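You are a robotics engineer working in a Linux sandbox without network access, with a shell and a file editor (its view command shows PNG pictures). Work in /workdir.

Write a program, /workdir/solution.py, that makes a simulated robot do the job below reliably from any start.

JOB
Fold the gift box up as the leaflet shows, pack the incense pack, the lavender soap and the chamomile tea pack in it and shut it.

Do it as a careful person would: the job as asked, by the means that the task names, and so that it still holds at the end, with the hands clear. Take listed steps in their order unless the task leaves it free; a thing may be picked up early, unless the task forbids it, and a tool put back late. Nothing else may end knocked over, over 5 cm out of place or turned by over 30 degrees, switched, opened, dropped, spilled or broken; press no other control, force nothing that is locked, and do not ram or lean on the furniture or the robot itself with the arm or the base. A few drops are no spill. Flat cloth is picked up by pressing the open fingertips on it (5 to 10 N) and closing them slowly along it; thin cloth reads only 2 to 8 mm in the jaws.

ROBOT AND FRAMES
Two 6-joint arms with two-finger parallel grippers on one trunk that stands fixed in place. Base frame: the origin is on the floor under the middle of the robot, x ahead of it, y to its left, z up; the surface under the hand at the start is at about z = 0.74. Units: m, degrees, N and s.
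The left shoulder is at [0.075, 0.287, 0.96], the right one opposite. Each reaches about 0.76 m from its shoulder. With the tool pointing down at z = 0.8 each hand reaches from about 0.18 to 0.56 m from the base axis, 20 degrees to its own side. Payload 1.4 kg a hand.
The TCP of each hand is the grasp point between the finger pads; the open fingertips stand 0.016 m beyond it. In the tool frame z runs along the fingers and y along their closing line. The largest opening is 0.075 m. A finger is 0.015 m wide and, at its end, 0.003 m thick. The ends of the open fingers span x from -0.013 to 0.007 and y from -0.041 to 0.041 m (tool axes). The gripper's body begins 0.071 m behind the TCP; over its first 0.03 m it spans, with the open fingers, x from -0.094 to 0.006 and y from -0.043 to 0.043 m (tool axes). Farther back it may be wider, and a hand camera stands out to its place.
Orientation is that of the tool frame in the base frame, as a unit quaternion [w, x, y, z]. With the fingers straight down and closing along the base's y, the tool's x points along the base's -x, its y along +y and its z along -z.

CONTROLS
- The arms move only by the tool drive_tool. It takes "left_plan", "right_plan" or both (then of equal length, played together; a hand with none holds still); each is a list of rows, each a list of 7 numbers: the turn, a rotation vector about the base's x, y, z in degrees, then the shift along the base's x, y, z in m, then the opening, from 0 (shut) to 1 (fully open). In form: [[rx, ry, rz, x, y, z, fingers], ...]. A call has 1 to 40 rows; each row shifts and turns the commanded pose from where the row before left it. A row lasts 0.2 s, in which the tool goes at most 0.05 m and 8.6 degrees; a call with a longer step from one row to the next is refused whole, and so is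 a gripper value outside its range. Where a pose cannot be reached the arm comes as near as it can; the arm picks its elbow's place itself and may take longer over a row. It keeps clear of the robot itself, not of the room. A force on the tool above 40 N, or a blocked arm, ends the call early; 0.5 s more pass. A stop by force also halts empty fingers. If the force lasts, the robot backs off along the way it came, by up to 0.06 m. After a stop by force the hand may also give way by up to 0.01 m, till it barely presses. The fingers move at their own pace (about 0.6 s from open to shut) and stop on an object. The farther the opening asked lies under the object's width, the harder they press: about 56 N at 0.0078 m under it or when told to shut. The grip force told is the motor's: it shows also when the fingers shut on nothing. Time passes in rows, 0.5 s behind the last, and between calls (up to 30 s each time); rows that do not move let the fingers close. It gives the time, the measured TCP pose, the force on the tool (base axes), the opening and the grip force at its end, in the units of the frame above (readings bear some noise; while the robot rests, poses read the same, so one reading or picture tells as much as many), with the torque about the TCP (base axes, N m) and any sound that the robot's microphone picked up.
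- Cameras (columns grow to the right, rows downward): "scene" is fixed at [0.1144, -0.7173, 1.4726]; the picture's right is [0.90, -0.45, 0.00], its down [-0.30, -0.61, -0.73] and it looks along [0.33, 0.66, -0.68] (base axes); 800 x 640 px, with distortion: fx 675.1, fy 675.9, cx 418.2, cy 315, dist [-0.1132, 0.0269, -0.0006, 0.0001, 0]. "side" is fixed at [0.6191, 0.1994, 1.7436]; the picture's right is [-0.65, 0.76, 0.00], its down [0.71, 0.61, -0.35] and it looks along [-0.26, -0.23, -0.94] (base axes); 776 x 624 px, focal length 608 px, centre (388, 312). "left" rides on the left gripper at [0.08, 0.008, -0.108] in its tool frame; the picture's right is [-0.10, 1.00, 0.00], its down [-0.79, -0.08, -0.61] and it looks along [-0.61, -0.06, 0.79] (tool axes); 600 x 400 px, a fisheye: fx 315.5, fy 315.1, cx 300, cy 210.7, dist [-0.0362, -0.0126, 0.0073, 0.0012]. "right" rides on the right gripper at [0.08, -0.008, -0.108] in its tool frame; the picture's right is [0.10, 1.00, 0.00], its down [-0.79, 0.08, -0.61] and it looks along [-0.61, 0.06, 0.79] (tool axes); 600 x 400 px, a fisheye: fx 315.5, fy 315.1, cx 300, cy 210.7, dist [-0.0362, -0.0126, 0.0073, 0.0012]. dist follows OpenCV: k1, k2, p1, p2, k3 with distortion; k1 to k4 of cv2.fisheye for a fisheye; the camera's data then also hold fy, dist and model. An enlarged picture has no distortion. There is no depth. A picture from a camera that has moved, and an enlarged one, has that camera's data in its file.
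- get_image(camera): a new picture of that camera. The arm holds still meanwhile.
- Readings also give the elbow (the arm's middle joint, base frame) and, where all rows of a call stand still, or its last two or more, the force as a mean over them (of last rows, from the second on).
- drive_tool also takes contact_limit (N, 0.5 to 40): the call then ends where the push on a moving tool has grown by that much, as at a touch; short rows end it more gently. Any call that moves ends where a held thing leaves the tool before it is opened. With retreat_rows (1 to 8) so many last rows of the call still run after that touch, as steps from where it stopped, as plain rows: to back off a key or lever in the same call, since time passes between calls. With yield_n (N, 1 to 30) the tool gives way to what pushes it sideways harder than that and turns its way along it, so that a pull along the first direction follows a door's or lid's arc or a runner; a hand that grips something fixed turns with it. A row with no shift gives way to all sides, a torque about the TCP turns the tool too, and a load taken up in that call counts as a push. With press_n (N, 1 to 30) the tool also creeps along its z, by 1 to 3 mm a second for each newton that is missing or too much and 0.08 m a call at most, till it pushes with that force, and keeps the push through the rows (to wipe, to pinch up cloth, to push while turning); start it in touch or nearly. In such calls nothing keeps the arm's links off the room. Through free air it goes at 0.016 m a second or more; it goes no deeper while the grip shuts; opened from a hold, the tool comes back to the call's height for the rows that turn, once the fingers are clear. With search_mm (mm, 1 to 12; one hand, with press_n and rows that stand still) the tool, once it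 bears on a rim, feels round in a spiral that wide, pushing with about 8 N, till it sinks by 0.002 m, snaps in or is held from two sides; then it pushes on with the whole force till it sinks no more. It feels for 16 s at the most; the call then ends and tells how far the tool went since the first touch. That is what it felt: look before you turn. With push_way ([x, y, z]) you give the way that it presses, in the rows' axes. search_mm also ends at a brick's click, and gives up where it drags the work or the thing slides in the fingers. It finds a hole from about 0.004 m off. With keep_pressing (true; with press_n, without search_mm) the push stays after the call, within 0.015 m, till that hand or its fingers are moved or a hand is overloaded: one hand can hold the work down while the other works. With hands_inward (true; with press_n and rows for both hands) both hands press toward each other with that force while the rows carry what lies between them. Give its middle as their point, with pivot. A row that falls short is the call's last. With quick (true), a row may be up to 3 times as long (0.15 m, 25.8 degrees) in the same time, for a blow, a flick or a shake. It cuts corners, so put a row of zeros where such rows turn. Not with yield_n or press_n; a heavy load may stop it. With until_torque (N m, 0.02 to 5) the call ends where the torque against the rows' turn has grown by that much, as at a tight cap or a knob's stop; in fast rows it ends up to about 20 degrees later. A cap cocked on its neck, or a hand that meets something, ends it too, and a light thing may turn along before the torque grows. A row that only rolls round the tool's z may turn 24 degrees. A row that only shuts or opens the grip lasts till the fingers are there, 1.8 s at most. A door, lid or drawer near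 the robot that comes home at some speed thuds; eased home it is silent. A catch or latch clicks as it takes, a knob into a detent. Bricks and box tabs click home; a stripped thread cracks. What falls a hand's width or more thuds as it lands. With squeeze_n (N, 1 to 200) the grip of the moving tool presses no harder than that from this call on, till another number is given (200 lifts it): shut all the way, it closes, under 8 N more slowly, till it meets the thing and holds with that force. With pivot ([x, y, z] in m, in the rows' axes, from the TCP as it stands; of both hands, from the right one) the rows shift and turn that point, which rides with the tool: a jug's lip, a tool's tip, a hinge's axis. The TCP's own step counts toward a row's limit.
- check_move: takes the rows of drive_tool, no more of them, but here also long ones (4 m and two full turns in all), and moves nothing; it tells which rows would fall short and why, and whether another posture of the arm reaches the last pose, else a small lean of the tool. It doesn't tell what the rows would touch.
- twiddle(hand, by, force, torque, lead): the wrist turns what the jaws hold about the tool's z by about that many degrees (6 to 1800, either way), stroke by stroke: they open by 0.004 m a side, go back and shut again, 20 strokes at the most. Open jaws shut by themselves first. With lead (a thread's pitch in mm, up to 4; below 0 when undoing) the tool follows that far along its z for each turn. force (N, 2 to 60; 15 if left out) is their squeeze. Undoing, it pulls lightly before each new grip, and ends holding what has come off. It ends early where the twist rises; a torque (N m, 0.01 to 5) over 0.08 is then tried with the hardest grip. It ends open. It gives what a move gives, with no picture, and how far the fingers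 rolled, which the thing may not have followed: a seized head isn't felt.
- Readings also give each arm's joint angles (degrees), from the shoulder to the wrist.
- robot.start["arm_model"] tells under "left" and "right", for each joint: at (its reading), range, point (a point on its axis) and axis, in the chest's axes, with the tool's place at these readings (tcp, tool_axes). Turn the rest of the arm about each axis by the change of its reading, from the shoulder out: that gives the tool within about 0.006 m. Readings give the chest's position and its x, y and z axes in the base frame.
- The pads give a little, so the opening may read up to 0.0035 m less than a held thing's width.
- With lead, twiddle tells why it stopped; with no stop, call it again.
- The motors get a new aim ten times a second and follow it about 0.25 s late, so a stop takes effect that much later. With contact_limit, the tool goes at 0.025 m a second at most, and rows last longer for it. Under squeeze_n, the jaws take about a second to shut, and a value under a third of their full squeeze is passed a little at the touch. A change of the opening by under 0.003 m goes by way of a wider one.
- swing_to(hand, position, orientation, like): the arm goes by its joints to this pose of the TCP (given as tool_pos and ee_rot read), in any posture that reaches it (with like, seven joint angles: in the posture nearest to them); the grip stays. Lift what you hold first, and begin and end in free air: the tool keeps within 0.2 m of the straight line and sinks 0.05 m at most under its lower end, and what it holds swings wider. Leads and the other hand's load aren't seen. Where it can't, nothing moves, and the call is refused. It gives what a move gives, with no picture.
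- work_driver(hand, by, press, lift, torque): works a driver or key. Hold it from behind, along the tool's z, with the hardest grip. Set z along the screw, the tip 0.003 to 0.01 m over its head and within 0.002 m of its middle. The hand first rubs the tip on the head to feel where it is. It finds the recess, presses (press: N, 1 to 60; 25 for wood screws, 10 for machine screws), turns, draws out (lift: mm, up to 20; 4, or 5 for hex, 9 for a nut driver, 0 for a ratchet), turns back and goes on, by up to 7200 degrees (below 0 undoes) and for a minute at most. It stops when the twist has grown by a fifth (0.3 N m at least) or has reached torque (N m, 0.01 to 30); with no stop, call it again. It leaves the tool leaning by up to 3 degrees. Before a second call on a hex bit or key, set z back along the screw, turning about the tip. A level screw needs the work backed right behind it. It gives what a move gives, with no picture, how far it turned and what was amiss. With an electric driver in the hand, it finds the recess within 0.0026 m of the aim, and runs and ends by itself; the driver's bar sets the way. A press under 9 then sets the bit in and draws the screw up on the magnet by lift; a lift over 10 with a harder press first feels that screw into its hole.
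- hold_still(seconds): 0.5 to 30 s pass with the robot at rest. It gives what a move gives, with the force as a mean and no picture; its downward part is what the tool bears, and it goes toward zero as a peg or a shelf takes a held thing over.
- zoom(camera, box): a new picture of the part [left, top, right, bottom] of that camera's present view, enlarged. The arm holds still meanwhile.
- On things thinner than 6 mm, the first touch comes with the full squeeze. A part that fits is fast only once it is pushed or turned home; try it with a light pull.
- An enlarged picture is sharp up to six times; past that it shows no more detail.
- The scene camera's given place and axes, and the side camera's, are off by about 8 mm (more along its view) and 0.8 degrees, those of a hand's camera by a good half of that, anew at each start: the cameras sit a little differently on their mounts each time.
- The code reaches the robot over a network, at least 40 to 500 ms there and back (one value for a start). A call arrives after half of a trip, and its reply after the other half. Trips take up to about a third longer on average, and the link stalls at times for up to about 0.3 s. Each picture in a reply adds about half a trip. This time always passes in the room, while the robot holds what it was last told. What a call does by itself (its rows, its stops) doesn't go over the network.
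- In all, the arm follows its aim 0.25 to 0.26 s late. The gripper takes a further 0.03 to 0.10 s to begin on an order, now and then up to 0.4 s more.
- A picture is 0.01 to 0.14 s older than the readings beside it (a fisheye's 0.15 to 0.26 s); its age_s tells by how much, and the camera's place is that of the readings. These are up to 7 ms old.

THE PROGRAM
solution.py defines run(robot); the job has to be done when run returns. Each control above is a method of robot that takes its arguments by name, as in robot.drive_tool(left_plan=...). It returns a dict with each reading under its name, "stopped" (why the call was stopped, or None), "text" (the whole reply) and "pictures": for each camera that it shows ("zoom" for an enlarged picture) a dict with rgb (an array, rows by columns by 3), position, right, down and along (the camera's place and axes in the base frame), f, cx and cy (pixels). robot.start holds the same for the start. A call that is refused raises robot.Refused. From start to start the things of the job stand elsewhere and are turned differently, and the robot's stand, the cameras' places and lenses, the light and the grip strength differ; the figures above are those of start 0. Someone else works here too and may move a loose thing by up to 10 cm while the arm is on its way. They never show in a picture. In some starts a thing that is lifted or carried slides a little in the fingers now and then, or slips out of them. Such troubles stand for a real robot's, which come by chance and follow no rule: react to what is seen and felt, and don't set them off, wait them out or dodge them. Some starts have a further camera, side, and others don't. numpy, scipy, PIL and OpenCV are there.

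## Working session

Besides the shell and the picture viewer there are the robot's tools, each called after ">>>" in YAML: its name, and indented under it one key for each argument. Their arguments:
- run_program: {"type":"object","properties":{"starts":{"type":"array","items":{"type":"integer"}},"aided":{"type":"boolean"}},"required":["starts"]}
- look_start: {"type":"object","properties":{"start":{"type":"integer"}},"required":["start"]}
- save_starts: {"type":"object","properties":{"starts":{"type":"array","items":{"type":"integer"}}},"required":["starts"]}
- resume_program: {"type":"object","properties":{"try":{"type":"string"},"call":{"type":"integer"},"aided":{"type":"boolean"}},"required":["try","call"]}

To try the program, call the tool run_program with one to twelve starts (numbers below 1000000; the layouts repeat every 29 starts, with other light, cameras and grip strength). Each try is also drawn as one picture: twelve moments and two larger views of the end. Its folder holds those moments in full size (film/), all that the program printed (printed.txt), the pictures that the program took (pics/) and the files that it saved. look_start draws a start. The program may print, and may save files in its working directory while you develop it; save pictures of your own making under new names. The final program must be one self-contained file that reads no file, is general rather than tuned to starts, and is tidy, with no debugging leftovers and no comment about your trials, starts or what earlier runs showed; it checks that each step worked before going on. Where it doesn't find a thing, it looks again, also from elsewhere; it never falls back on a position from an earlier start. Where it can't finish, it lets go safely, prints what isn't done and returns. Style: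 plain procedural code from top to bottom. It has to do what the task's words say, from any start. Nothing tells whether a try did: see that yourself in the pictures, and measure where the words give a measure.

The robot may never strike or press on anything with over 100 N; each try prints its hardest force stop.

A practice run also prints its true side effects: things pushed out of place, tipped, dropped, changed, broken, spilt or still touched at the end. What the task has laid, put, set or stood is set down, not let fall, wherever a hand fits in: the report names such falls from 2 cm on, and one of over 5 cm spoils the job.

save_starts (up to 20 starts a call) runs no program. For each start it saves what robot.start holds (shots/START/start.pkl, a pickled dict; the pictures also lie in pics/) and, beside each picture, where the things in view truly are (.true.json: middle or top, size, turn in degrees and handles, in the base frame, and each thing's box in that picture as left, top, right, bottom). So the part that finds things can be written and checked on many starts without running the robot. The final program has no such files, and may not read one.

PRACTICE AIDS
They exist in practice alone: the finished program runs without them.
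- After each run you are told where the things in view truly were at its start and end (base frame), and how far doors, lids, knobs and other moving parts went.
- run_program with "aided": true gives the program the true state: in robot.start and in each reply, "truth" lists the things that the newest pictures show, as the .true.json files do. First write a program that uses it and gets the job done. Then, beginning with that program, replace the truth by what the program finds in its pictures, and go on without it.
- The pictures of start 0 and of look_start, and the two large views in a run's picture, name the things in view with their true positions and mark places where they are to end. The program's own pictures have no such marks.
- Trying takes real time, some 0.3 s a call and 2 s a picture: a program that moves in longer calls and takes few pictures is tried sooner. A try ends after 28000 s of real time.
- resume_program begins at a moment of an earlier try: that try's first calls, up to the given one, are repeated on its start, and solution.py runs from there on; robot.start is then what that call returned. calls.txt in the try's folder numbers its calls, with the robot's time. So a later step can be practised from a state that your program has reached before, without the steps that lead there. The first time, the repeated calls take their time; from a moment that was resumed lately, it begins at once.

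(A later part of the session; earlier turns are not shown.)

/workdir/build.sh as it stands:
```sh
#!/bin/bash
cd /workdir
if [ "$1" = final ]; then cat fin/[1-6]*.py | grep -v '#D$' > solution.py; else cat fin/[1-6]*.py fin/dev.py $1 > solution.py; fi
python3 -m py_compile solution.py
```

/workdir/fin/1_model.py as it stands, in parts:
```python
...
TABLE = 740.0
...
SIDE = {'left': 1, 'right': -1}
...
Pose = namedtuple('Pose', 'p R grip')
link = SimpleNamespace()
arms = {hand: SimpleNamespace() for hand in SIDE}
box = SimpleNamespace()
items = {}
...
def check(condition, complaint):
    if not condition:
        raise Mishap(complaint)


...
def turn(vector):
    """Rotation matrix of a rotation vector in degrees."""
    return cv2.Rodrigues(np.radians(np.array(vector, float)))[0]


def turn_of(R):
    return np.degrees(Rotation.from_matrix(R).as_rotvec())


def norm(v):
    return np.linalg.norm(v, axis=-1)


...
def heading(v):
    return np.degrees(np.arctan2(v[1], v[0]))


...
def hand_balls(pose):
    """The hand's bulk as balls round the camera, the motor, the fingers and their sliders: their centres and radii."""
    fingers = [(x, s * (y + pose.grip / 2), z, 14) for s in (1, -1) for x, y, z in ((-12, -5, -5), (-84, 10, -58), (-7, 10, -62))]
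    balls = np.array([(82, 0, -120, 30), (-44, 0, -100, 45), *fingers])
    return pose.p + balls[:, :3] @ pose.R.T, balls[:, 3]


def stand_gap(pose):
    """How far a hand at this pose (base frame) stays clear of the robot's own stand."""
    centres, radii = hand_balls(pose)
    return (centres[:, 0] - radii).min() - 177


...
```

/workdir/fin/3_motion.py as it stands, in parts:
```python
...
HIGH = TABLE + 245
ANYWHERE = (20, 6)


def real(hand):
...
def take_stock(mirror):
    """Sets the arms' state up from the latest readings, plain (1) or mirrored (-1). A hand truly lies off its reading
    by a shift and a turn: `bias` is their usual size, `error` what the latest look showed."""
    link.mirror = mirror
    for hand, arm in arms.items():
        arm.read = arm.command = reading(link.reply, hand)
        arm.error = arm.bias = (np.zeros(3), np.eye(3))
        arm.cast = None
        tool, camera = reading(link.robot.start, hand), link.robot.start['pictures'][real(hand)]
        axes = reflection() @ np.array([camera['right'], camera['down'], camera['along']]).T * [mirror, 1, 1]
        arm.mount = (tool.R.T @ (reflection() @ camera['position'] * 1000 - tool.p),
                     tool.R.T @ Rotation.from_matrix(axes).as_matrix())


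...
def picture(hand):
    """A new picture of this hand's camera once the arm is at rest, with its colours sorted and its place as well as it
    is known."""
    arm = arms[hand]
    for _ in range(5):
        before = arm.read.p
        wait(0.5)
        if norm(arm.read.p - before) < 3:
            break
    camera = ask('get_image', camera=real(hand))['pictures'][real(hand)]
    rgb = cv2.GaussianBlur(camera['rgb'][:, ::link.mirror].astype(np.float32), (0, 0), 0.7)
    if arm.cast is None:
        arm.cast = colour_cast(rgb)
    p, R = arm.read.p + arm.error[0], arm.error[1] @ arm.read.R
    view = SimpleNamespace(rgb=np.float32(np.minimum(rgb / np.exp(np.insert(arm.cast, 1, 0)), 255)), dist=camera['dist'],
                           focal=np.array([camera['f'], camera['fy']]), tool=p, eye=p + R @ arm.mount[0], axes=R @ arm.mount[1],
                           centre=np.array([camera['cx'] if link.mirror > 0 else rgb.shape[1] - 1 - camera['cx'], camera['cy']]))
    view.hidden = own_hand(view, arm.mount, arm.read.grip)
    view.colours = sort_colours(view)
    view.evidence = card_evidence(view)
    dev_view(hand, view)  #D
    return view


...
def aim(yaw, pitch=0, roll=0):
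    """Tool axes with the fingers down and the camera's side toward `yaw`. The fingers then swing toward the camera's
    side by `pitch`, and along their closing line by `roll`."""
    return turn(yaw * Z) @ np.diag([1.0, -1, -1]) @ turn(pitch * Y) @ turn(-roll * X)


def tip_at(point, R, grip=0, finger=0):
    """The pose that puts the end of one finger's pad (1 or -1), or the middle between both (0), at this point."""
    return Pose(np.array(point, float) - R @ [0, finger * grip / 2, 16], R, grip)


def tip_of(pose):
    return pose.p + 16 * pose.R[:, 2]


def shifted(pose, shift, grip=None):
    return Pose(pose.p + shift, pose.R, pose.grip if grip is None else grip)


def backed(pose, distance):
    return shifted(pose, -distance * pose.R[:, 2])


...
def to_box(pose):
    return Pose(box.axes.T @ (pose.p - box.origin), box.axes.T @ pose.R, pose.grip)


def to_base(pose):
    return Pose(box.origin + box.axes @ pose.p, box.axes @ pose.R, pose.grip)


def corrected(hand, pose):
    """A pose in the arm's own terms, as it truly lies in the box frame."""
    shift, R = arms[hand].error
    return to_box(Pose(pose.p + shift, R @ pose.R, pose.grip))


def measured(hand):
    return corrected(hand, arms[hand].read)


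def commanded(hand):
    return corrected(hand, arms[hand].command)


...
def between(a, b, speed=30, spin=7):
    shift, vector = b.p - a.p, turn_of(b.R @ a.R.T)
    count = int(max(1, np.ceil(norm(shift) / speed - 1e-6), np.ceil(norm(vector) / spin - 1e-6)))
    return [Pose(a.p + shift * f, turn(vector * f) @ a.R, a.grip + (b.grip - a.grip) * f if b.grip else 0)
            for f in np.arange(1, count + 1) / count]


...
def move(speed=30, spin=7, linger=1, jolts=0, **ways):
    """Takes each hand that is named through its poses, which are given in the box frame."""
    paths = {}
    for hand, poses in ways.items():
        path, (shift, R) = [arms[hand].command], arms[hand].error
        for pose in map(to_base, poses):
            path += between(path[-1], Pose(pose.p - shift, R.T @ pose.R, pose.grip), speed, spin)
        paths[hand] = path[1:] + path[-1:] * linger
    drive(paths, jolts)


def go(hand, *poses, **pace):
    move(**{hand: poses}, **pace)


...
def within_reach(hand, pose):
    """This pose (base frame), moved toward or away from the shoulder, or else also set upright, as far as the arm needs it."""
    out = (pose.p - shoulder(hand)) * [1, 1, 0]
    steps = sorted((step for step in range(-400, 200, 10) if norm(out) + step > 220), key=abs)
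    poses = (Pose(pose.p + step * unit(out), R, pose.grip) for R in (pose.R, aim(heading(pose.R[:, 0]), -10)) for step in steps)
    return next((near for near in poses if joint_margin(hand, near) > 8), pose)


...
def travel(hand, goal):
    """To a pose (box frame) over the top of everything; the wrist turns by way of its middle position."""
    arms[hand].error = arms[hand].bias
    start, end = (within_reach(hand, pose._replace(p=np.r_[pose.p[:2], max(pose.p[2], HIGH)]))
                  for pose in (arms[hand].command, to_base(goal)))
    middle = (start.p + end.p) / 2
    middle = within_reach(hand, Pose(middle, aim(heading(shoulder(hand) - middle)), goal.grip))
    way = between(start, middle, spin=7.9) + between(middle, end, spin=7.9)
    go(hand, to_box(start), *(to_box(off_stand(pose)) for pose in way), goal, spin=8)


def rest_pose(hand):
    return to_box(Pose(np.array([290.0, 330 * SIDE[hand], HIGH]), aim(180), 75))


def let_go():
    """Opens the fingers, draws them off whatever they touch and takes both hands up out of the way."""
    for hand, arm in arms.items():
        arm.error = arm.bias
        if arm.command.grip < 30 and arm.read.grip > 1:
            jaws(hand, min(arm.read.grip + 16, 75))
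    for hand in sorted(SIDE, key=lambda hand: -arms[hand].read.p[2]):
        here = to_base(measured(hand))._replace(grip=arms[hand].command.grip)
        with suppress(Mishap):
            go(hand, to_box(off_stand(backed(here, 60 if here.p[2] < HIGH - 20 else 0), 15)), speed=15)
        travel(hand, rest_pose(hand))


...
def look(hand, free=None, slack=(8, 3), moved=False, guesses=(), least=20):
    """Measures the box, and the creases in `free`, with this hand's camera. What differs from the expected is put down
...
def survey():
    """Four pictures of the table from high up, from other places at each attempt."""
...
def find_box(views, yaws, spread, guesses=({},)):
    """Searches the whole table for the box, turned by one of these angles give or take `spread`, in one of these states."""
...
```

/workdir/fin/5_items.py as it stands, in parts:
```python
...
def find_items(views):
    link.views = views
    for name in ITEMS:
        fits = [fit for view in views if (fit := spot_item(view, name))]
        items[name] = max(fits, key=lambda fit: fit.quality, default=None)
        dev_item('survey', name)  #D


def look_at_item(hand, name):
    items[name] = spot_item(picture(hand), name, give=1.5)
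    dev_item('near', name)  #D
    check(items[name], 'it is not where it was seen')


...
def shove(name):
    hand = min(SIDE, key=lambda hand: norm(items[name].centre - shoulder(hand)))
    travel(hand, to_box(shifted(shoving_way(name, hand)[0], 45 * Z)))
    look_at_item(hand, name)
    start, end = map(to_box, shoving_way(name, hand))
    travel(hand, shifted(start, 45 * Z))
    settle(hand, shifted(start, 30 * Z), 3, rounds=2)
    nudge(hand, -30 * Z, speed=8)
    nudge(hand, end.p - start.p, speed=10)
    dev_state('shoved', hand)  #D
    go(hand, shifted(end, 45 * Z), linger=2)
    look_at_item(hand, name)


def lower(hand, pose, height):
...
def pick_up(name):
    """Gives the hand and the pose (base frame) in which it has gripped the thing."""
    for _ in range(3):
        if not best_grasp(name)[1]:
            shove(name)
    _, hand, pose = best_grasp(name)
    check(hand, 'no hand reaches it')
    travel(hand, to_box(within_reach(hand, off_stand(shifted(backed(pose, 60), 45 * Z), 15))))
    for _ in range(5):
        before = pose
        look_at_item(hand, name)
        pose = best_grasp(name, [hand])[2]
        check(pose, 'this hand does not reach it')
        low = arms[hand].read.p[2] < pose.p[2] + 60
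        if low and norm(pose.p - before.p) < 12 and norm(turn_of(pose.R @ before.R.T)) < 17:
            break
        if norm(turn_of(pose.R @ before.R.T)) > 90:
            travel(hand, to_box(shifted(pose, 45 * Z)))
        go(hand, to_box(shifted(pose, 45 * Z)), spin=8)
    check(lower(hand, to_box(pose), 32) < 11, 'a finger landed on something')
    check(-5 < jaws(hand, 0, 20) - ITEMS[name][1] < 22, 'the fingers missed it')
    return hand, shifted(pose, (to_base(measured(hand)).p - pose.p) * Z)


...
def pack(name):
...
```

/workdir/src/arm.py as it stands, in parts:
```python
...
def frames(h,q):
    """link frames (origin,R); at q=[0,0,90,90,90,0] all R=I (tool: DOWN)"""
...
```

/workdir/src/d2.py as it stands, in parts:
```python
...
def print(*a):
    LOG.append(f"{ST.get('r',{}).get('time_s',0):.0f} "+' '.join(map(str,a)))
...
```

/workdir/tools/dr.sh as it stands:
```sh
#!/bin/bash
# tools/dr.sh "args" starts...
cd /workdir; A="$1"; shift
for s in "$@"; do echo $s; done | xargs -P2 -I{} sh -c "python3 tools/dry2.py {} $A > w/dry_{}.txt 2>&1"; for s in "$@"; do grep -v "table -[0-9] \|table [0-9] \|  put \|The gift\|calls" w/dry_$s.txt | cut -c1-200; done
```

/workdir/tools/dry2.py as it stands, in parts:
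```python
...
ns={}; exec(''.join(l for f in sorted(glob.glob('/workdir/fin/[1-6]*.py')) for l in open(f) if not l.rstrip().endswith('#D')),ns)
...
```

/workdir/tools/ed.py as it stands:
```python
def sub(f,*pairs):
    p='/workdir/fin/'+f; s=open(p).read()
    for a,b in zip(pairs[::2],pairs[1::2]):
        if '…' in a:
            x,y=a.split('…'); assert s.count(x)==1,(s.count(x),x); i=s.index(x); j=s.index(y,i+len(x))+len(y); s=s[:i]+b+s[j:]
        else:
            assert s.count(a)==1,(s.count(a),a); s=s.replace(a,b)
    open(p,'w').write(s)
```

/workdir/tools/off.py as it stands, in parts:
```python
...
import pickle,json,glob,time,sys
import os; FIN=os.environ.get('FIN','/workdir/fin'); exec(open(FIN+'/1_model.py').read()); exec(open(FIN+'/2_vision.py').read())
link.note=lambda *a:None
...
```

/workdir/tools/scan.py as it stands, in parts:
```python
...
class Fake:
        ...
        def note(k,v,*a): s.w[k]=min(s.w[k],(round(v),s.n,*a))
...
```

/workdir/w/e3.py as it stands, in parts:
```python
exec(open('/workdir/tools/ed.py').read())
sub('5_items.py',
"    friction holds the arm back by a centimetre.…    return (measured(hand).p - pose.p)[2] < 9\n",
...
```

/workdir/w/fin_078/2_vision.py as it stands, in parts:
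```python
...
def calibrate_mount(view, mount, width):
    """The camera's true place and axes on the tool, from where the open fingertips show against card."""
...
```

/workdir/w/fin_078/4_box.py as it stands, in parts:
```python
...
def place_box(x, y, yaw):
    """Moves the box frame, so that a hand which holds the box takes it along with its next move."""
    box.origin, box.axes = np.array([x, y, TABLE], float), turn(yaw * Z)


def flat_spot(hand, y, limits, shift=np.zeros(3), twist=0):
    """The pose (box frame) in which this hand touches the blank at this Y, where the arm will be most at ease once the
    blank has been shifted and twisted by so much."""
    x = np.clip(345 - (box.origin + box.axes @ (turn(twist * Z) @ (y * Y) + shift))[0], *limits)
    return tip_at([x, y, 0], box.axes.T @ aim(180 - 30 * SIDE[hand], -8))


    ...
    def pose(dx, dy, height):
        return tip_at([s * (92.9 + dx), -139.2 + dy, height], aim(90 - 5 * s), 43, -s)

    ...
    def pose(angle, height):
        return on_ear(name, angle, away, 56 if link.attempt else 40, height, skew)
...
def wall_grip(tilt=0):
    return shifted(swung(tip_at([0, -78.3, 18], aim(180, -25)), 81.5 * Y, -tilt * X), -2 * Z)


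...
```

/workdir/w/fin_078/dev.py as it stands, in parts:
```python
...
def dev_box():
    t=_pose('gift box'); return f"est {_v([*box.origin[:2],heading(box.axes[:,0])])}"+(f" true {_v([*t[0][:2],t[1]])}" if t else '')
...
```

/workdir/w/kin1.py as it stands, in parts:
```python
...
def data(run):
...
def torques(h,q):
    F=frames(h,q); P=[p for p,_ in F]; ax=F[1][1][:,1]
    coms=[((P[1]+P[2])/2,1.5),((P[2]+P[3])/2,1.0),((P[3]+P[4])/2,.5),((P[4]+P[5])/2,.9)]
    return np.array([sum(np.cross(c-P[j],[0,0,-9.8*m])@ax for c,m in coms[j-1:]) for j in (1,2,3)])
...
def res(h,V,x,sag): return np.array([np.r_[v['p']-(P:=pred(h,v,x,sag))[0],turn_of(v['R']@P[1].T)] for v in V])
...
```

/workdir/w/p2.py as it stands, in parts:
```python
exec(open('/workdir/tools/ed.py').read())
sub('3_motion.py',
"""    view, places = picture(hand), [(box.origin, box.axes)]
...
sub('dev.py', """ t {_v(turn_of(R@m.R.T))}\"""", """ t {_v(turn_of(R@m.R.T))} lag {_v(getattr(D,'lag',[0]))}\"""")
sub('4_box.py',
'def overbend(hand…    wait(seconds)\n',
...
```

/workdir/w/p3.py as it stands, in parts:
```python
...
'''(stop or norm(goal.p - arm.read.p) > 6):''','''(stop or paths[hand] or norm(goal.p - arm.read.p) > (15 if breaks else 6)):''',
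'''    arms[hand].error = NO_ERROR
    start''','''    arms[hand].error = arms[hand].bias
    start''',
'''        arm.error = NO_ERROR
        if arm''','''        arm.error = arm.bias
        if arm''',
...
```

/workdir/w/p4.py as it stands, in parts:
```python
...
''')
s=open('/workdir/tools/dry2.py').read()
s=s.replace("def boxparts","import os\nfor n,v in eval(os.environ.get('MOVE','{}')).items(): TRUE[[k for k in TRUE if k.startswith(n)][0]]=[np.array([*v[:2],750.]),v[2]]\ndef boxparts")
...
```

```bash
cd /workdir; cat > w/kin2.py <<'EOF'
exec(open('/workdir/w/kin1.py').read().split("if __name__")[0])
def pred(h,v,x,m):
    dq=x[:6].copy(); e=x[6:]; q=v['q']
    if 'g' in m: dq[1:4]+=e[0:3]*torques(h,q)
    F=frames(h,q+dq); p0,R0=frames(h,q)[-1]; p,R=F[-1]; p=1000*(p-p0)+v['rp']; R=R@R0.T@v['rR']
    if 'b' in m: p=p+e[3:6]
    if 'z' in m: p=p+e[5]*Z
    if 't' in m: p=p+R@e[6:9]
    if 'm' in m: R=R@turn(e[9:12]/8)
    if 'l' in m: p=p+F[1][1]@[0,0,e[12]]+F[2][1]@[e[13],0,0]
    return p,R
runs=['081_start28','081_start86','081_start115','081_start79','081_start53','081_start49','081_start55']
DATA=[(r,h,[v for v in V if v['angles']['back']<10 or h=='right']) for r in runs for h,V in data(r).items()]
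for m in sys.argv[1:]:
    allr=[]; s=''
    for r,h,V in DATA:
        x=least_squares(lambda x:np.r_[(res(h,V,x,m)/[1.5,1.5,1,.4,.4,.5]).ravel(),x/8],np.zeros(20),loss='cauchy',max_nfev=25).x
        allr.append(res(h,V,x,m))
        if r[-2:] in('86','53'): s+=f'\n    {r} {h[0]} {x[:6]} {x[6:][abs(x[6:])>1e-4]}'
    a=abs(np.vstack(allr)); print(m,'med',np.median(a,0).round(2).tolist(),'p85',np.percentile(a,85,0).round(1).tolist(),s,flush=True)
EOF
(python3 w/kin2.py - g z > /tmp/k1.txt &  python3 w/kin2.py b t l gm > /tmp/k2.txt; wait); cat /tmp/k1.txt /tmp/k2.txt
```

```text
- med [1.07, 1.63, 1.07, 0.24, 0.22, 0.27] p85 [3.2, 5.6, 4.3, 0.8, 0.7, 0.6] 
    081_start86 l [-1.3  6.5 -7.7  9.2  3.  -2.6] []
    081_start86 r [ 0.5 -0.6  0.3 -0.4  0.9 -0.9] []
    081_start53 l [-0.1  0.9 -1.1  1.4  0.9 -1.3] []
    081_start53 r [ 0.3  3.2 -3.8  4.3  1.8 -4.3] []
g med [1.12, 1.5, 0.65, 0.24, 0.19, 0.26] p85 [3.5, 5.2, 2.4, 0.9, 0.7, 0.6] 
    081_start86 l [ -1.    9.5 -12.6   9.4   3.   -2.2] [-0.4  1.  -0. ]
    081_start86 r [ 0.5 -1.1  0.9 -0.5  0.9 -0.9] [ 0.1 -0.1  0.7]
    081_start53 l [-0.1  1.5 -1.2  1.5  0.9 -1.2] [-0.1 -0.  -0.1]
    081_start53 r [ 0.1  5.5 -4.7  4.9  1.7 -4.5] [-0.2  0.   0.1]
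z med [1.24, 1.56, 0.68, 0.23, 0.21, 0.27] p85 [3.5, 5.4, 3.0, 0.8, 0.6, 0.6] 
    081_start86 l [ -1.    3.7 -11.9  16.2   3.   -2.2] [-34.3]
    081_start86 r [ 0.5 -0.1  0.8 -1.5  0.9 -0.8] [4.5]
    081_start53 l [-0.1  0.4 -1.6  2.4  0.9 -1.2] [-5.2]
    081_start53 r [ 0.3  2.  -5.   6.7  1.8 -4.3] [-10.9]
b med [0.78, 0.89, 0.63, 0.24, 0.19, 0.28] p85 [2.1, 3.0, 2.4, 0.7, 0.7, 0.6] 
    081_start86 l [-0.4  1.8 -1.2  7.5  3.  -1.6] [22.5 -8.6 -2.6]
    081_start86 r [ 0.2 -0.1  0.7 -1.3  0.9 -1.1] [-0.9  1.5  4. ]
    081_start53 l [-0.1 -0.4  0.9  0.8  0.9 -1.3] [ 5.3 -3.4 -0.1]
    081_start53 r [ 0.  -0.1 -0.2  4.4  1.7 -4.5] [16.9  5.  -3.6]
t med [1.22, 1.39, 0.72, 0.24, 0.22, 0.27] p85 [4.2, 4.5, 2.4, 0.8, 0.6, 0.6] 
    081_start86 l [-2.   2.8 -3.1  8.5  2.9 -3.2] [-17.2  -5.6   6.3]
    081_start86 r [ 0.5 -0.   0.7 -1.4  0.9 -0.9] [-0.2  0.5 -4.5]
    081_start53 l [ 0.1  0.8 -1.1  1.4  1.  -1.1] [ 0.3  1.6 -0. ]
    081_start53 r [ 0.4  1.7 -4.6  6.7  1.8 -4.2] [ 1.3 -0.2 11.3]
l med [0.91, 1.51, 0.7, 0.24, 0.21, 0.27] p85 [3.0, 5.4, 2.8, 0.8, 0.7, 0.6] 
    081_start86 l [-1.   3.8 -5.6  9.8  3.  -2.3] [ 0.5 14.1]
    081_start86 r [ 0.5 -0.2  0.6 -1.1  0.9 -0.9] [ 2.2 -1.6]
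    081_start53 l [-0.1  0.1 -0.3  1.4  0.9 -1.3] [0.8 3.8]
    081_start53 r [ 0.2  1.7 -3.   5.1  1.8 -4.4] [1.5 9.3]
gm med [1.1, 1.6, 0.62, 0.19, 0.17, 0.25] p85 [3.9, 4.8, 2.3, 0.7, 0.7, 0.6] 
    081_start86 l [-1.1  7.7 -5.2  7.6  2.9 -2.1] [-0.2 -0.4  2.1 -0.8  7.5  0.6]
    081_start86 r [ 0.4 -0.6  0.5 -0.1  0.9 -0.2] [ 0.  -0.1  1.  -1.4 -3.7 -6. ]
    081_start53 l [-0.   1.3 -1.2  1.2  1.1 -1.4] [-0.1  0.1 -0.2  1.3  1.1 -2. ]
    081_start53 r [ 0.2  5.9 -5.2  5.4  1.8 -4.5] [-0.3  0.   0.4 -0.1 -3.8 -0.2]
```

```bash
cd /workdir; cp -r fin w/fin_081
cat > /tmp/e.py <<'EOF'
exec(open('/workdir/tools/ed.py').read())
sub('1_model.py','''def shoulder(hand):…np.degrees(bend) - 12)
''','''# ---------------------------------------------------------------- the arms

# From the shoulder to the wrist: each joint's axis, the link that follows it, and the joint's range.
JOINTS = ((Z, (20, 0, 0), -180, 180), (Y, (0, 0, 264), -88, 88), (Y, (245, 0, 60), -64, 85),
          (Y, (0, 0, -74), -178, -2), (X, (0, 0, 0), -88, 88), (Z, (-44, 0, -166.3), -118, 118))


def shoulder(hand):
    return np.array([60.0, 300 * SIDE[hand], 960])


def tool_pose(hand, angles):
    p, R = shoulder(hand), np.eye(3)
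    for (axis, length, _, _), angle in zip(JOINTS, angles):
        R = R @ turn(angle * axis)
        p = p + R @ length
    return Pose(p, R * [-1, 1, -1], 0)


def joint_angles(hand, pose):
    """The angles that give this pose (base frame); where it is out of reach, those of the stretched arm."""
    wrist = pose.p - pose.R @ [44, 0, 166.3] - shoulder(hand)
    swing = turn(heading(wrist) * Z)
    along = swing.T @ pose.R[:, 2]
    pitch, lean = np.degrees([np.arctan2(-along[0], -along[2]), np.arcsin(along[1])])
    reach = swing.T @ wrist - 20 * X + turn(pitch * Y) @ (74 * Z)
    upper, fore = 264, np.hypot(245, 60)
    bend = np.arccos(np.clip((reach @ reach - upper ** 2 - fore ** 2) / (2 * upper * fore), -1, 1))
    lift = np.degrees(np.arctan2(reach[0], reach[2]) - np.arctan2(fore * np.sin(bend), upper + fore * np.cos(bend)))
    elbow = np.degrees(bend - np.arctan2(245, 60))
    roll = heading((swing @ turn(pitch * Y) @ turn(lean * X)).T @ -pose.R[:, 0])
    return np.array([heading(wrist), lift, elbow, pitch - lift - elbow, lean, roll])


def displaced(hand, pose, offsets):
    """Where the tool comes to lie when the joints turn on from this pose by so much."""
    angles = joint_angles(hand, pose)
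    before, after = tool_pose(hand, angles), tool_pose(hand, angles + offsets)
    return Pose(pose.p + after.p - before.p, after.R, pose.grip)


def calibrated(hand, pose):
    """A pose that the arm reads, as it truly lies by the arm's offsets: six of its joints, and a shift of it all."""
    offsets = arms[hand].offsets
    return shifted(displaced(hand, pose, offsets[:6]), offsets[6:])


def as_read(hand, pose):
    offsets = arms[hand].offsets
    return displaced(hand, shifted(pose, -offsets[6:]), -offsets[:6])


def joint_margin(hand, pose):
    """How far the arm's tightest joint stays from its limit at this pose (base frame); below 0 out of reach."""
    offsets = arms[hand].offsets
    angles = joint_angles(hand, shifted(pose, -offsets[6:])) - offsets[:6]
    return min(min(angle - low, high - angle) for angle, (_, _, low, high) in zip(angles, JOINTS))
''','''def stand_gap(pose):…> 6
''','''def stand_gap(hand, pose):
    """How far the robot takes this hand to be from its own stand at this pose (base frame)."""
    centres, radii = hand_balls(as_read(hand, pose))
    return (centres[:, 0] - radii).min() - 177


def at_ease(hand, pose, above=45):
    """Whether the arm reaches this pose (base frame) and so much room above it."""
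    return all(joint_margin(hand, shifted(pose, up * Z)) > 5 for up in (0, above)) and stand_gap(hand, pose) > 0
''')
sub('3_motion.py','''ANYWHERE = (20, 6)
''','''ANYWHERE = (20, 6)
NO_ERROR = (np.zeros(3), np.eye(3))
''','''    """Sets the arms' state up…showed."""
''','''    """Sets the arms' state up from the latest readings, plain (1) or mirrored (-1). A hand truly lies off its reading:
    `offsets` explain most of that, and `error` is the further shift and turn that the latest look showed."""
''','''        arm.error = arm.bias = (np.zeros(3), np.eye(3))
        arm.cast = None
''','''        arm.offsets, arm.error, arm.cast = np.zeros(9), NO_ERROR, None
''','''    p, R = arm.read.p + arm.error[0], arm.error[1] @ arm.read.R
''','''    p, R, _ = to_base(measured(hand))
''','''    shift, R = arms[hand].error
    return to_box(Pose(pose.p + shift''','''    pose, (shift, R) = calibrated(hand, pose), arms[hand].error
    return to_box(Pose(pose.p + shift''',
'''between(path[-1], Pose(pose.p - shift, R.T @ pose.R, pose.grip), speed, spin)''','''between(path[-1], as_read(hand, Pose(pose.p - shift, R.T @ pose.R, pose.grip)), speed, spin)''',
'''def off_stand(pose, gap=0):…* X)
''','''def off_stand(hand, pose, gap=0):
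    """This pose (base frame), moved ahead as far as it takes to leave that gap to the robot's stand."""
    return shifted(pose, max(0, gap - stand_gap(hand, pose)) * X)
''','''    arms[hand].error = arms[hand].bias
''','''    arms[hand].error = NO_ERROR
''','''                  for pose in (arms[hand].command, to_base(goal)))''','''                  for pose in map(to_base, (commanded(hand), goal)))''',
'''    way = between(start, middle, spin=7.9) + between(middle, end, spin=7.9)
    go(hand, to_box(start), *(to_box(off_stand(pose)) for pose in way), goal, spin=8)
''','''    way = between(start, middle, 27, 7.4) + between(middle, end, 27, 7.4)
    go(hand, to_box(start), *(to_box(off_stand(hand, pose)) for pose in way), goal, spin=8)
''','''        arm.error = arm.bias
        if arm.command.grip''','''        arm.error = NO_ERROR
        if arm.command.grip''','off_stand(backed(here','off_stand(hand, backed(here',
'''    if moved:…arm.read.R.T)
''','''    hand_at = calibrated(hand, arm.read)
    if moved:
        box.axes = turn(turn_of(hand_at.R @ R.T)[2] * Z)
        box.origin = np.r_[(hand_at.p - box.axes @ p)[:2], TABLE]
    arm.error = (box.origin + box.axes @ p - hand_at.p, box.axes @ R @ hand_at.R.T)
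''','''        arm.error = arm.bias
    for x, y''','''        arm.error = NO_ERROR
    for x, y''')
sub('4_box.py','''def calibrate(hand):…    find_items(survey())
''','''def over_blank(hand, height, shift=(0, 0), yaw=150, pitch=-8):
    """A pose (box frame) above this hand's half of the blank, shifted ahead and outward."""
    spot = to_base(flat_spot(hand, 160 if hand == 'left' else -45, (-55, 20)))
    place = tip_of(spot) + [shift[0], shift[1] * SIDE[hand], height]
    return to_box(within_reach(hand, tip_at(place, aim(yaw * SIDE[hand], pitch), 75)))


def sight_blank(hand, pose):
    """Gives the hand, its pose as read, and its pose in the box frame as its camera shows it."""
    go(hand, pose, linger=3)
    look(hand, slack=(15, 5), moved=True, least=50)
    return hand, arms[hand].read, measured(hand)


def fit_offsets(sightings):
    """Fits the arms' offsets, and the blank's place, so that the poses read agree with the poses seen."""
    def misses(x):
        place_box(*x[:3])
        arms['left'].offsets, arms['right'].offsets = x[3:].reshape(2, 9)
        poses = [(calibrated(hand, read), read, to_base(seen)) for hand, read, seen in sightings]
        return np.array([(pose.p - seen.p, 3 * turn_of(pose.R @ seen.R.T), (pose.p - read.p) / 30) for pose, read, seen in poses])
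    sigma = np.tile([1.5, 1.5, 1.5, 5, 5, 5, 30, 30, 30], 2)
    start = np.r_[box.origin[:2], heading(box.axes[:, 0]), np.zeros(18)]
    x = least_squares(lambda x: np.r_[misses(x).ravel(), x[3:] / sigma], start).x
    link.note('offsets', x[3:12], x[12:], norm(misses(x)[:, 0]), norm(misses(x)[:, 1]) / 3, dev_box())  #D
    check(norm(misses(x)[:, :2]).max() < 7, 'the blank has moved meanwhile')


def calibrate():
    """Measures over the flat blank how the cameras sit on the hands, and how the arms lie off their readings."""
    sightings = []
    for hand, arm in arms.items():
        travel(hand, over_blank(hand, 90))
        look(hand, slack=ANYWHERE, moved=True)
        go(hand, over_blank(hand, 45), linger=3)
        arm.mount = calibrate_mount(picture(hand), arm.mount, arm.read.grip)
        for place in ((90, (-30, -30)), (110, (80, -40), 105, -15), (90, (0, 130)), (200, (-10, 50), 180, 5)):
            sightings.append(sight_blank(hand, over_blank(hand, *place)))
        travel(hand, rest_pose(hand))
    sightings.append(sight_blank('left', over_blank('left', 130, (60, 60), 120)))
    travel('left', rest_pose('left'))
    fit_offsets(sightings)


def find_blank():
    """Finds the blank, calibrates the arms over it, and finds the things to pack."""
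    for arm in arms.values():
        arm.offsets = np.zeros(9)
    find_box(survey(), (0, 180), 60)
    if box.axes[0, 0] < 0:
        take_stock(-link.mirror)
        find_box(survey(), (0,), 60)
    calibrate()
    find_items(survey())
''','''81.5 * Y, -tilt * X), -2 * Z)''','''81.5 * Y, -tilt * X), -(2 + tilt / 6) * Z)''')
sub('5_items.py','off_stand(shifted(backed','off_stand(hand, shifted(backed',
'''    go(hand, shifted(end, 45 * Z), linger=2)
    look_at_item(hand, name)
''','''    go(hand, shifted(end, 45 * Z), linger=2)
    look_at_item(hand, name)
    travel(hand, rest_pose(hand))
''','''    start, end = shifted(grasp, 45 * Z, 0), shifted(pose, 45 * Z, 0)…spin=6)
''','''    ends = [joint_angles(hand, shifted(end, 45 * Z)) for end in (grasp, pose)]
    way = [tool_pose(hand, angles) for angles in np.linspace(*ends, 10)]
    go(hand, *(to_box(shifted(p, max(0, grasp.p[2] + 45 - p.p[2]) * Z)) for p in way), speed=20, spin=6)
''')
EOF
python3 /tmp/e.py; grep -n "bias" fin/*.py; sed -n 80,140p tools/dry2.py
```

```text
    c,y=TRUE[n]; return NS(centre=c*[1,link.mirror,1],yaw=y*link.mirror,quality=1)
def find_box(views,yaws,*a):
    if 'find_blank' in stack():
        b=T['gift box']; ns['place_box'](b['centre'][0]*1000,b['centre'][1]*1000*link.mirror,b['yaw'] if link.mirror>0 else 180-b['yaw'])
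def look(hand,free=None,*a,**k):
    S=stack()
    for n in free or {}: box.angles.setdefault(n,0)
    if 'look_at_front' in S: box.angles.setdefault('front',0)
_pd=ns['put_down']
def put_down(hand,pose,**k):
    S=stack(); name=(S.get('put_aside') or S['carry_in'])['name']; _pd(hand,pose,**k); p=ns['to_base'](pose); c=ns['tip_of'](p); c[2]=750
    TRUE[name]=[c*[1,link.mirror,1],ns['heading'](np.cross(p.R[:,1],[0,0,-1]))*link.mirror]; OFS or print('  put',name[:7],hand,c.round(),round(TRUE[name][1]))
_sh=ns['shove']
def shove(name):
    _sh(name); h=min(SG,key=lambda h:np.linalg.norm(items[name].centre-ns['shoulder'](h))); a,b=ns['shoving_way'](name,h); w=ns['unit'](b.p-a.p)*60; print('  shove',name[:7],a.p.round(),a.R[:,2].round(2),w.round()); TRUE[name][0]=TRUE[name][0]+w*[1,link.mirror,1]; items[name]=mir(name)
ns['shove']=shove
_wi=ns['way_in']
def way_in(hand,name,grasp):
    import time; t=time.time(); w=_wi(hand,name,grasp); OFS or print('  way',name[:4],hand,grasp.p[:2].round(),'tilt',round(np.degrees(np.arccos(-grasp.R[2,2]))),w and (len(w),' '.join(str(round(ns['tip_of'](p)[2])) for p in w[::2]),int(max(p.p[0] for p in w[len(w)//2:])),round(ns['heading'](w[-1].R[:,0]))),round(time.time()-t,1)); return w
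ns['way_in']=way_in
ns.update(check=check,find_box=find_box,look=look,picture=lambda h:NS(colours={k:np.ones((2,2),np.float32) for k in ns['COLOURS']},hidden=np.zeros((2,2))),pixels=lambda v,P:np.zeros((len(P),2)),
  spot_item=lambda v,n,give=0:mir(n),calibrate_mount=lambda v,m,w:m,put_down=put_down)
_co=ns['carry_out']
def carry_out(title,step,*a):
    if SKIP and step.__name__ not in('find_blank','park','pack','fold_side','set_box_down') or SKIP and a==(-1,): return True
    if SKIP and step.__name__=='fold_side': ns['drag_box'](341,-91,15,0,'left'); ns['let_go'](); box.angles={**{k+s:88 for k in('side','ear','rear','wing') for s in'+-'},**ns['ROLLED'],'back':23,'lid':16,'flap':73}; ns['place_box'](*ns['PACKING_PLACE']); return True
    if SKIP and step.__name__=='set_box_down': return True
    link.attempt=0
    if os.environ.get('UNTIL','#') in title: sys.exit()
    try:
        if ATT and step.__name__!='find_blank': link.attempt=1; ns['start_afresh'](step)
        step(*a)
    except ns['Mishap'] as e: print('  FAILED',title,e)
    return True
ns['carry_out']=carry_out
if OFS:
    _pb=ns['place_box']; ns['place_box']=lambda x,y,yaw:_pb(x+OFS[0],y+OFS[1],yaw+OFS[2]); ns['drag_box']=lambda x,y,yaw,near,judge=0:ns['place_box'](x,y,yaw)
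    ns['park']=lambda n:0; ns['at_packing_place']=lambda n:True
    import atexit; atexit.register(lambda:[print(f'{k[:22]:23}',*v) for k,v in WORST.items() if k[:4]!='find' and (v[0][0]<6 or v[1][0]<18 or v[2][0]<15 or os.environ.get('ONLY','#') in k) and os.environ.get('ONLY','') in k])
exec(os.environ.get('PRE',''),ns)
f=Fake(); print('start',s); ns['run'](f); print('  calls',f.n,'rows',f.rows)
```

```bash
cd /workdir; cat > /tmp/e.py <<'EOF'
exec(open('/workdir/tools/ed.py').read())
sub('4_box.py',"    look(hand, slack=(15, 5), moved=True, least=50)","    look(hand, slack=ANYWHERE, moved=True, least=50)")
s=open('/workdir/tools/dry2.py').read()
s=s.replace("_co=ns['carry_out']\n","""def fit_offsets(S):
    o=np.array(eval(os.environ.get('OFF','np.zeros(18)')),float).reshape(2,9); arms['left'].offsets,arms['right'].offsets=o
ns['fit_offsets']=fit_offsets
_co=ns['carry_out']
""")
open('/workdir/tools/dry2.py','w').write(s)
EOF
python3 /tmp/e.py; python3 - <<'EOF'
exec(''.join(l for f in ('1_model','2_vision','3_motion') for l in open(f'/workdir/fin/{f}.py')))
import time
np.set_printoptions(precision=2,suppress=True)
arms['left'].offsets=np.array([.4,1.8,-1.2,7.5,3,-1.6,10,1,-2.6])
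P=tip_at([300,-50,770],aim(90,-35,10),40)
print(joint_angles('left',P), tool_pose('left',joint_angles('left',P)).p-P.p, turn_of(tool_pose('left',joint_angles('left',P)).R@P.R.T))
r=as_read('left',P); c=calibrated('left',r); print(r.p-P.p,c.p-P.p,turn_of(c.R@P.R.T))
t=time.time()
for i in range(200): at_ease('left',P)
print((time.time()-t)/200)
EOF
tools/dr.sh "" 21 28; OFF="[.4,1.8,-1.2,7.5,3,-1.6,10,1,-2.6, .2,-.1,.7,-1.3,-.9,1.1,-12,10,4]" python3 tools/dry2.py 28 | grep -v "table\|box" | cut -c1-170
```

```text
[-53.65  27.92  34.75 -97.34 -11.24 -29.67] [-0.  0. -0.] [0. 0. 0.]
[ -7.22 -27.4   25.46] [0. 0. 0.] [-0. -0. -0.]
0.00037029623985290527
start 21
  way ince right [ 487. -445.] tilt 15 (27, '46 47 47 47 47 48 48 48 78 85 85 82 72 80', 11, 180) 0.3
  315 /2 pack/carry_in/ask  box 14 ('item', 'rear-', 'right', 0)
  way lave right [ 603. -310.] tilt 25 (21, '46 46 46 47 47 47 63 85 85 85 85', 70, -90) 0.3
  way cham left [516. 310.] tilt 15 (25, '46 46 46 82 99 101 98 98 95 85 84 65 78', 160, 90) 0.3
start 28
  way ince right [ 603. -340.] tilt 25 (26, '47 47 47 47 47 47 47 48 84 85 85 82 80', 45, -180) 0.4
  326 /2 pack/carry_in/ask  box 14 ('item', 'rear+', 'right', 0)
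  way lave left [486. 340.] tilt 15 (23, '46 46 46 46 81 95 95 87 84 84 84 79', 165, 90) 0.3
  way cham left [336. 369.] tilt 15 (33, '47 47 47 47 47 47 47 71 96 99 100 100 96 85 84 65 78', 171, 90) 0.4
start 28
  put incense right [ 610. -340.  750.] 176
  put lavende left [490. 340. 750.] -175
  put chamomi left [340. 370. 750.] -166
  262 /31 raise_back_wall/ask  arms 11 ('f-0', 'wr1', 29)
  way ince right [ 603. -340.] tilt 25 (26, '47 47 47 47 47 47 47 48 84 85 85 82 80', 45, -180) 0.4
  put incense right [361.  21. 750.] -168
  way lave left [486. 340.] tilt 15 (23, '46 46 46 46 81 95 95 87 84 84 84 79', 165, 90) 0.3
  put lavende left [412. -37. 750.] 102
  way cham left [336. 369.] tilt 15 (33, '47 47 47 47 47 47 47 71 96 99 100 100 96 85 84 65 78', 171, 90) 0.4
  put chamomi left [340. -52. 750.] 102
  calls 387 rows 3685
```

```bash
cd /workdir; tools/dr.sh skip $(seq 0 28) 2>&1 | grep -v "  way .*([0-9]\|box 1[2-4] ('item'" | tr '\n' '|' | sed 's/|start/ start/g' | tr '|' '\n'; ./build.sh
```

```text
start 0 start 1 start 2
  6 /6 find_blank/calibrate/sight_blank/ask  plate 11 ('f-2', 'plate', 'left', 2)
  47 /7 drag_box/drag_stroke/ask  plate 12 ('hand3', 'plate', 'left', 4)
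  48 /4 drag_box/drag_stroke/ask  plate 11 ('hand3', 'plate', 'left', 0) start 3 start 4
  47 /11 drag_box/drag_stroke/ask  joints (-7, 'left', 6, [14, 75, 18, 67, 87, 37]) start 5 start 6 start 7 start 8 start 9 start 10
  54 /21 drag_box/drag_stroke/ask  plate 13 ('hand1', 'plate', 'right', 18)
  55 /4 drag_box/drag_stroke/ask  plate 13 ('hand1', 'plate', 'right', 0) start 11 start 12 start 13 start 14 start 15 start 16 start 17
  1 /11 find_blank/survey/ask  joints (2, 'right', 0, [27, 15, 80, 86, 90, 20]) start 18 start 19 start 20 start 21 start 22
  way ince right [ 611. -468.] tilt 35 None 0.4 start 23 start 24
  way lave left [597. 360.] tilt 35 None 0.2 start 25
  1 /11 find_blank/survey/ask  joints (2, 'left', 0, [36, 9, 86, 86, 90, 28]) start 26 start 27 start 28
```

```bash
cd /workdir; cat > /tmp/e.py <<'EOF'
exec(open('/workdir/tools/ed.py').read())
sub('4_box.py',"    return to_box(within_reach(hand, tip_at(place, aim(yaw * SIDE[hand], pitch), 75)))","    return to_box(off_stand(hand, within_reach(hand, tip_at(place, aim(yaw * SIDE[hand], pitch), 75)), 10))")
EOF
python3 /tmp/e.py; tools/dr.sh skip 2 10 20 | grep -v "  way"; cat > w/x_cal.py <<'EOF'

_co=carry_out
def carry_out(title,*a):
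    if title.startswith('fold the far side'): return False
    return _co(title,*a)
EOF
./build.sh w/x_cal.py
```

```text
start 2
  47 /7 drag_box/drag_stroke/ask  plate 12 ('hand3', 'plate', 'left', 4)
  48 /4 drag_box/drag_stroke/ask  plate 11 ('hand3', 'plate', 'left', 0)
  70 /2 pack/carry_in/ask  box 14 ('item', 'rear+', 'right', 0)
start 10
  54 /21 drag_box/drag_stroke/ask  plate 13 ('hand1', 'plate', 'right', 18)
  55 /4 drag_box/drag_stroke/ask  plate 13 ('hand1', 'plate', 'right', 0)
  77 /2 pack/carry_in/ask  box 14 ('item', 'rear-', 'right', 0)
start 20
  70 /2 pack/carry_in/ask  box 14 ('item', 'rear-', 'right', 0)
```

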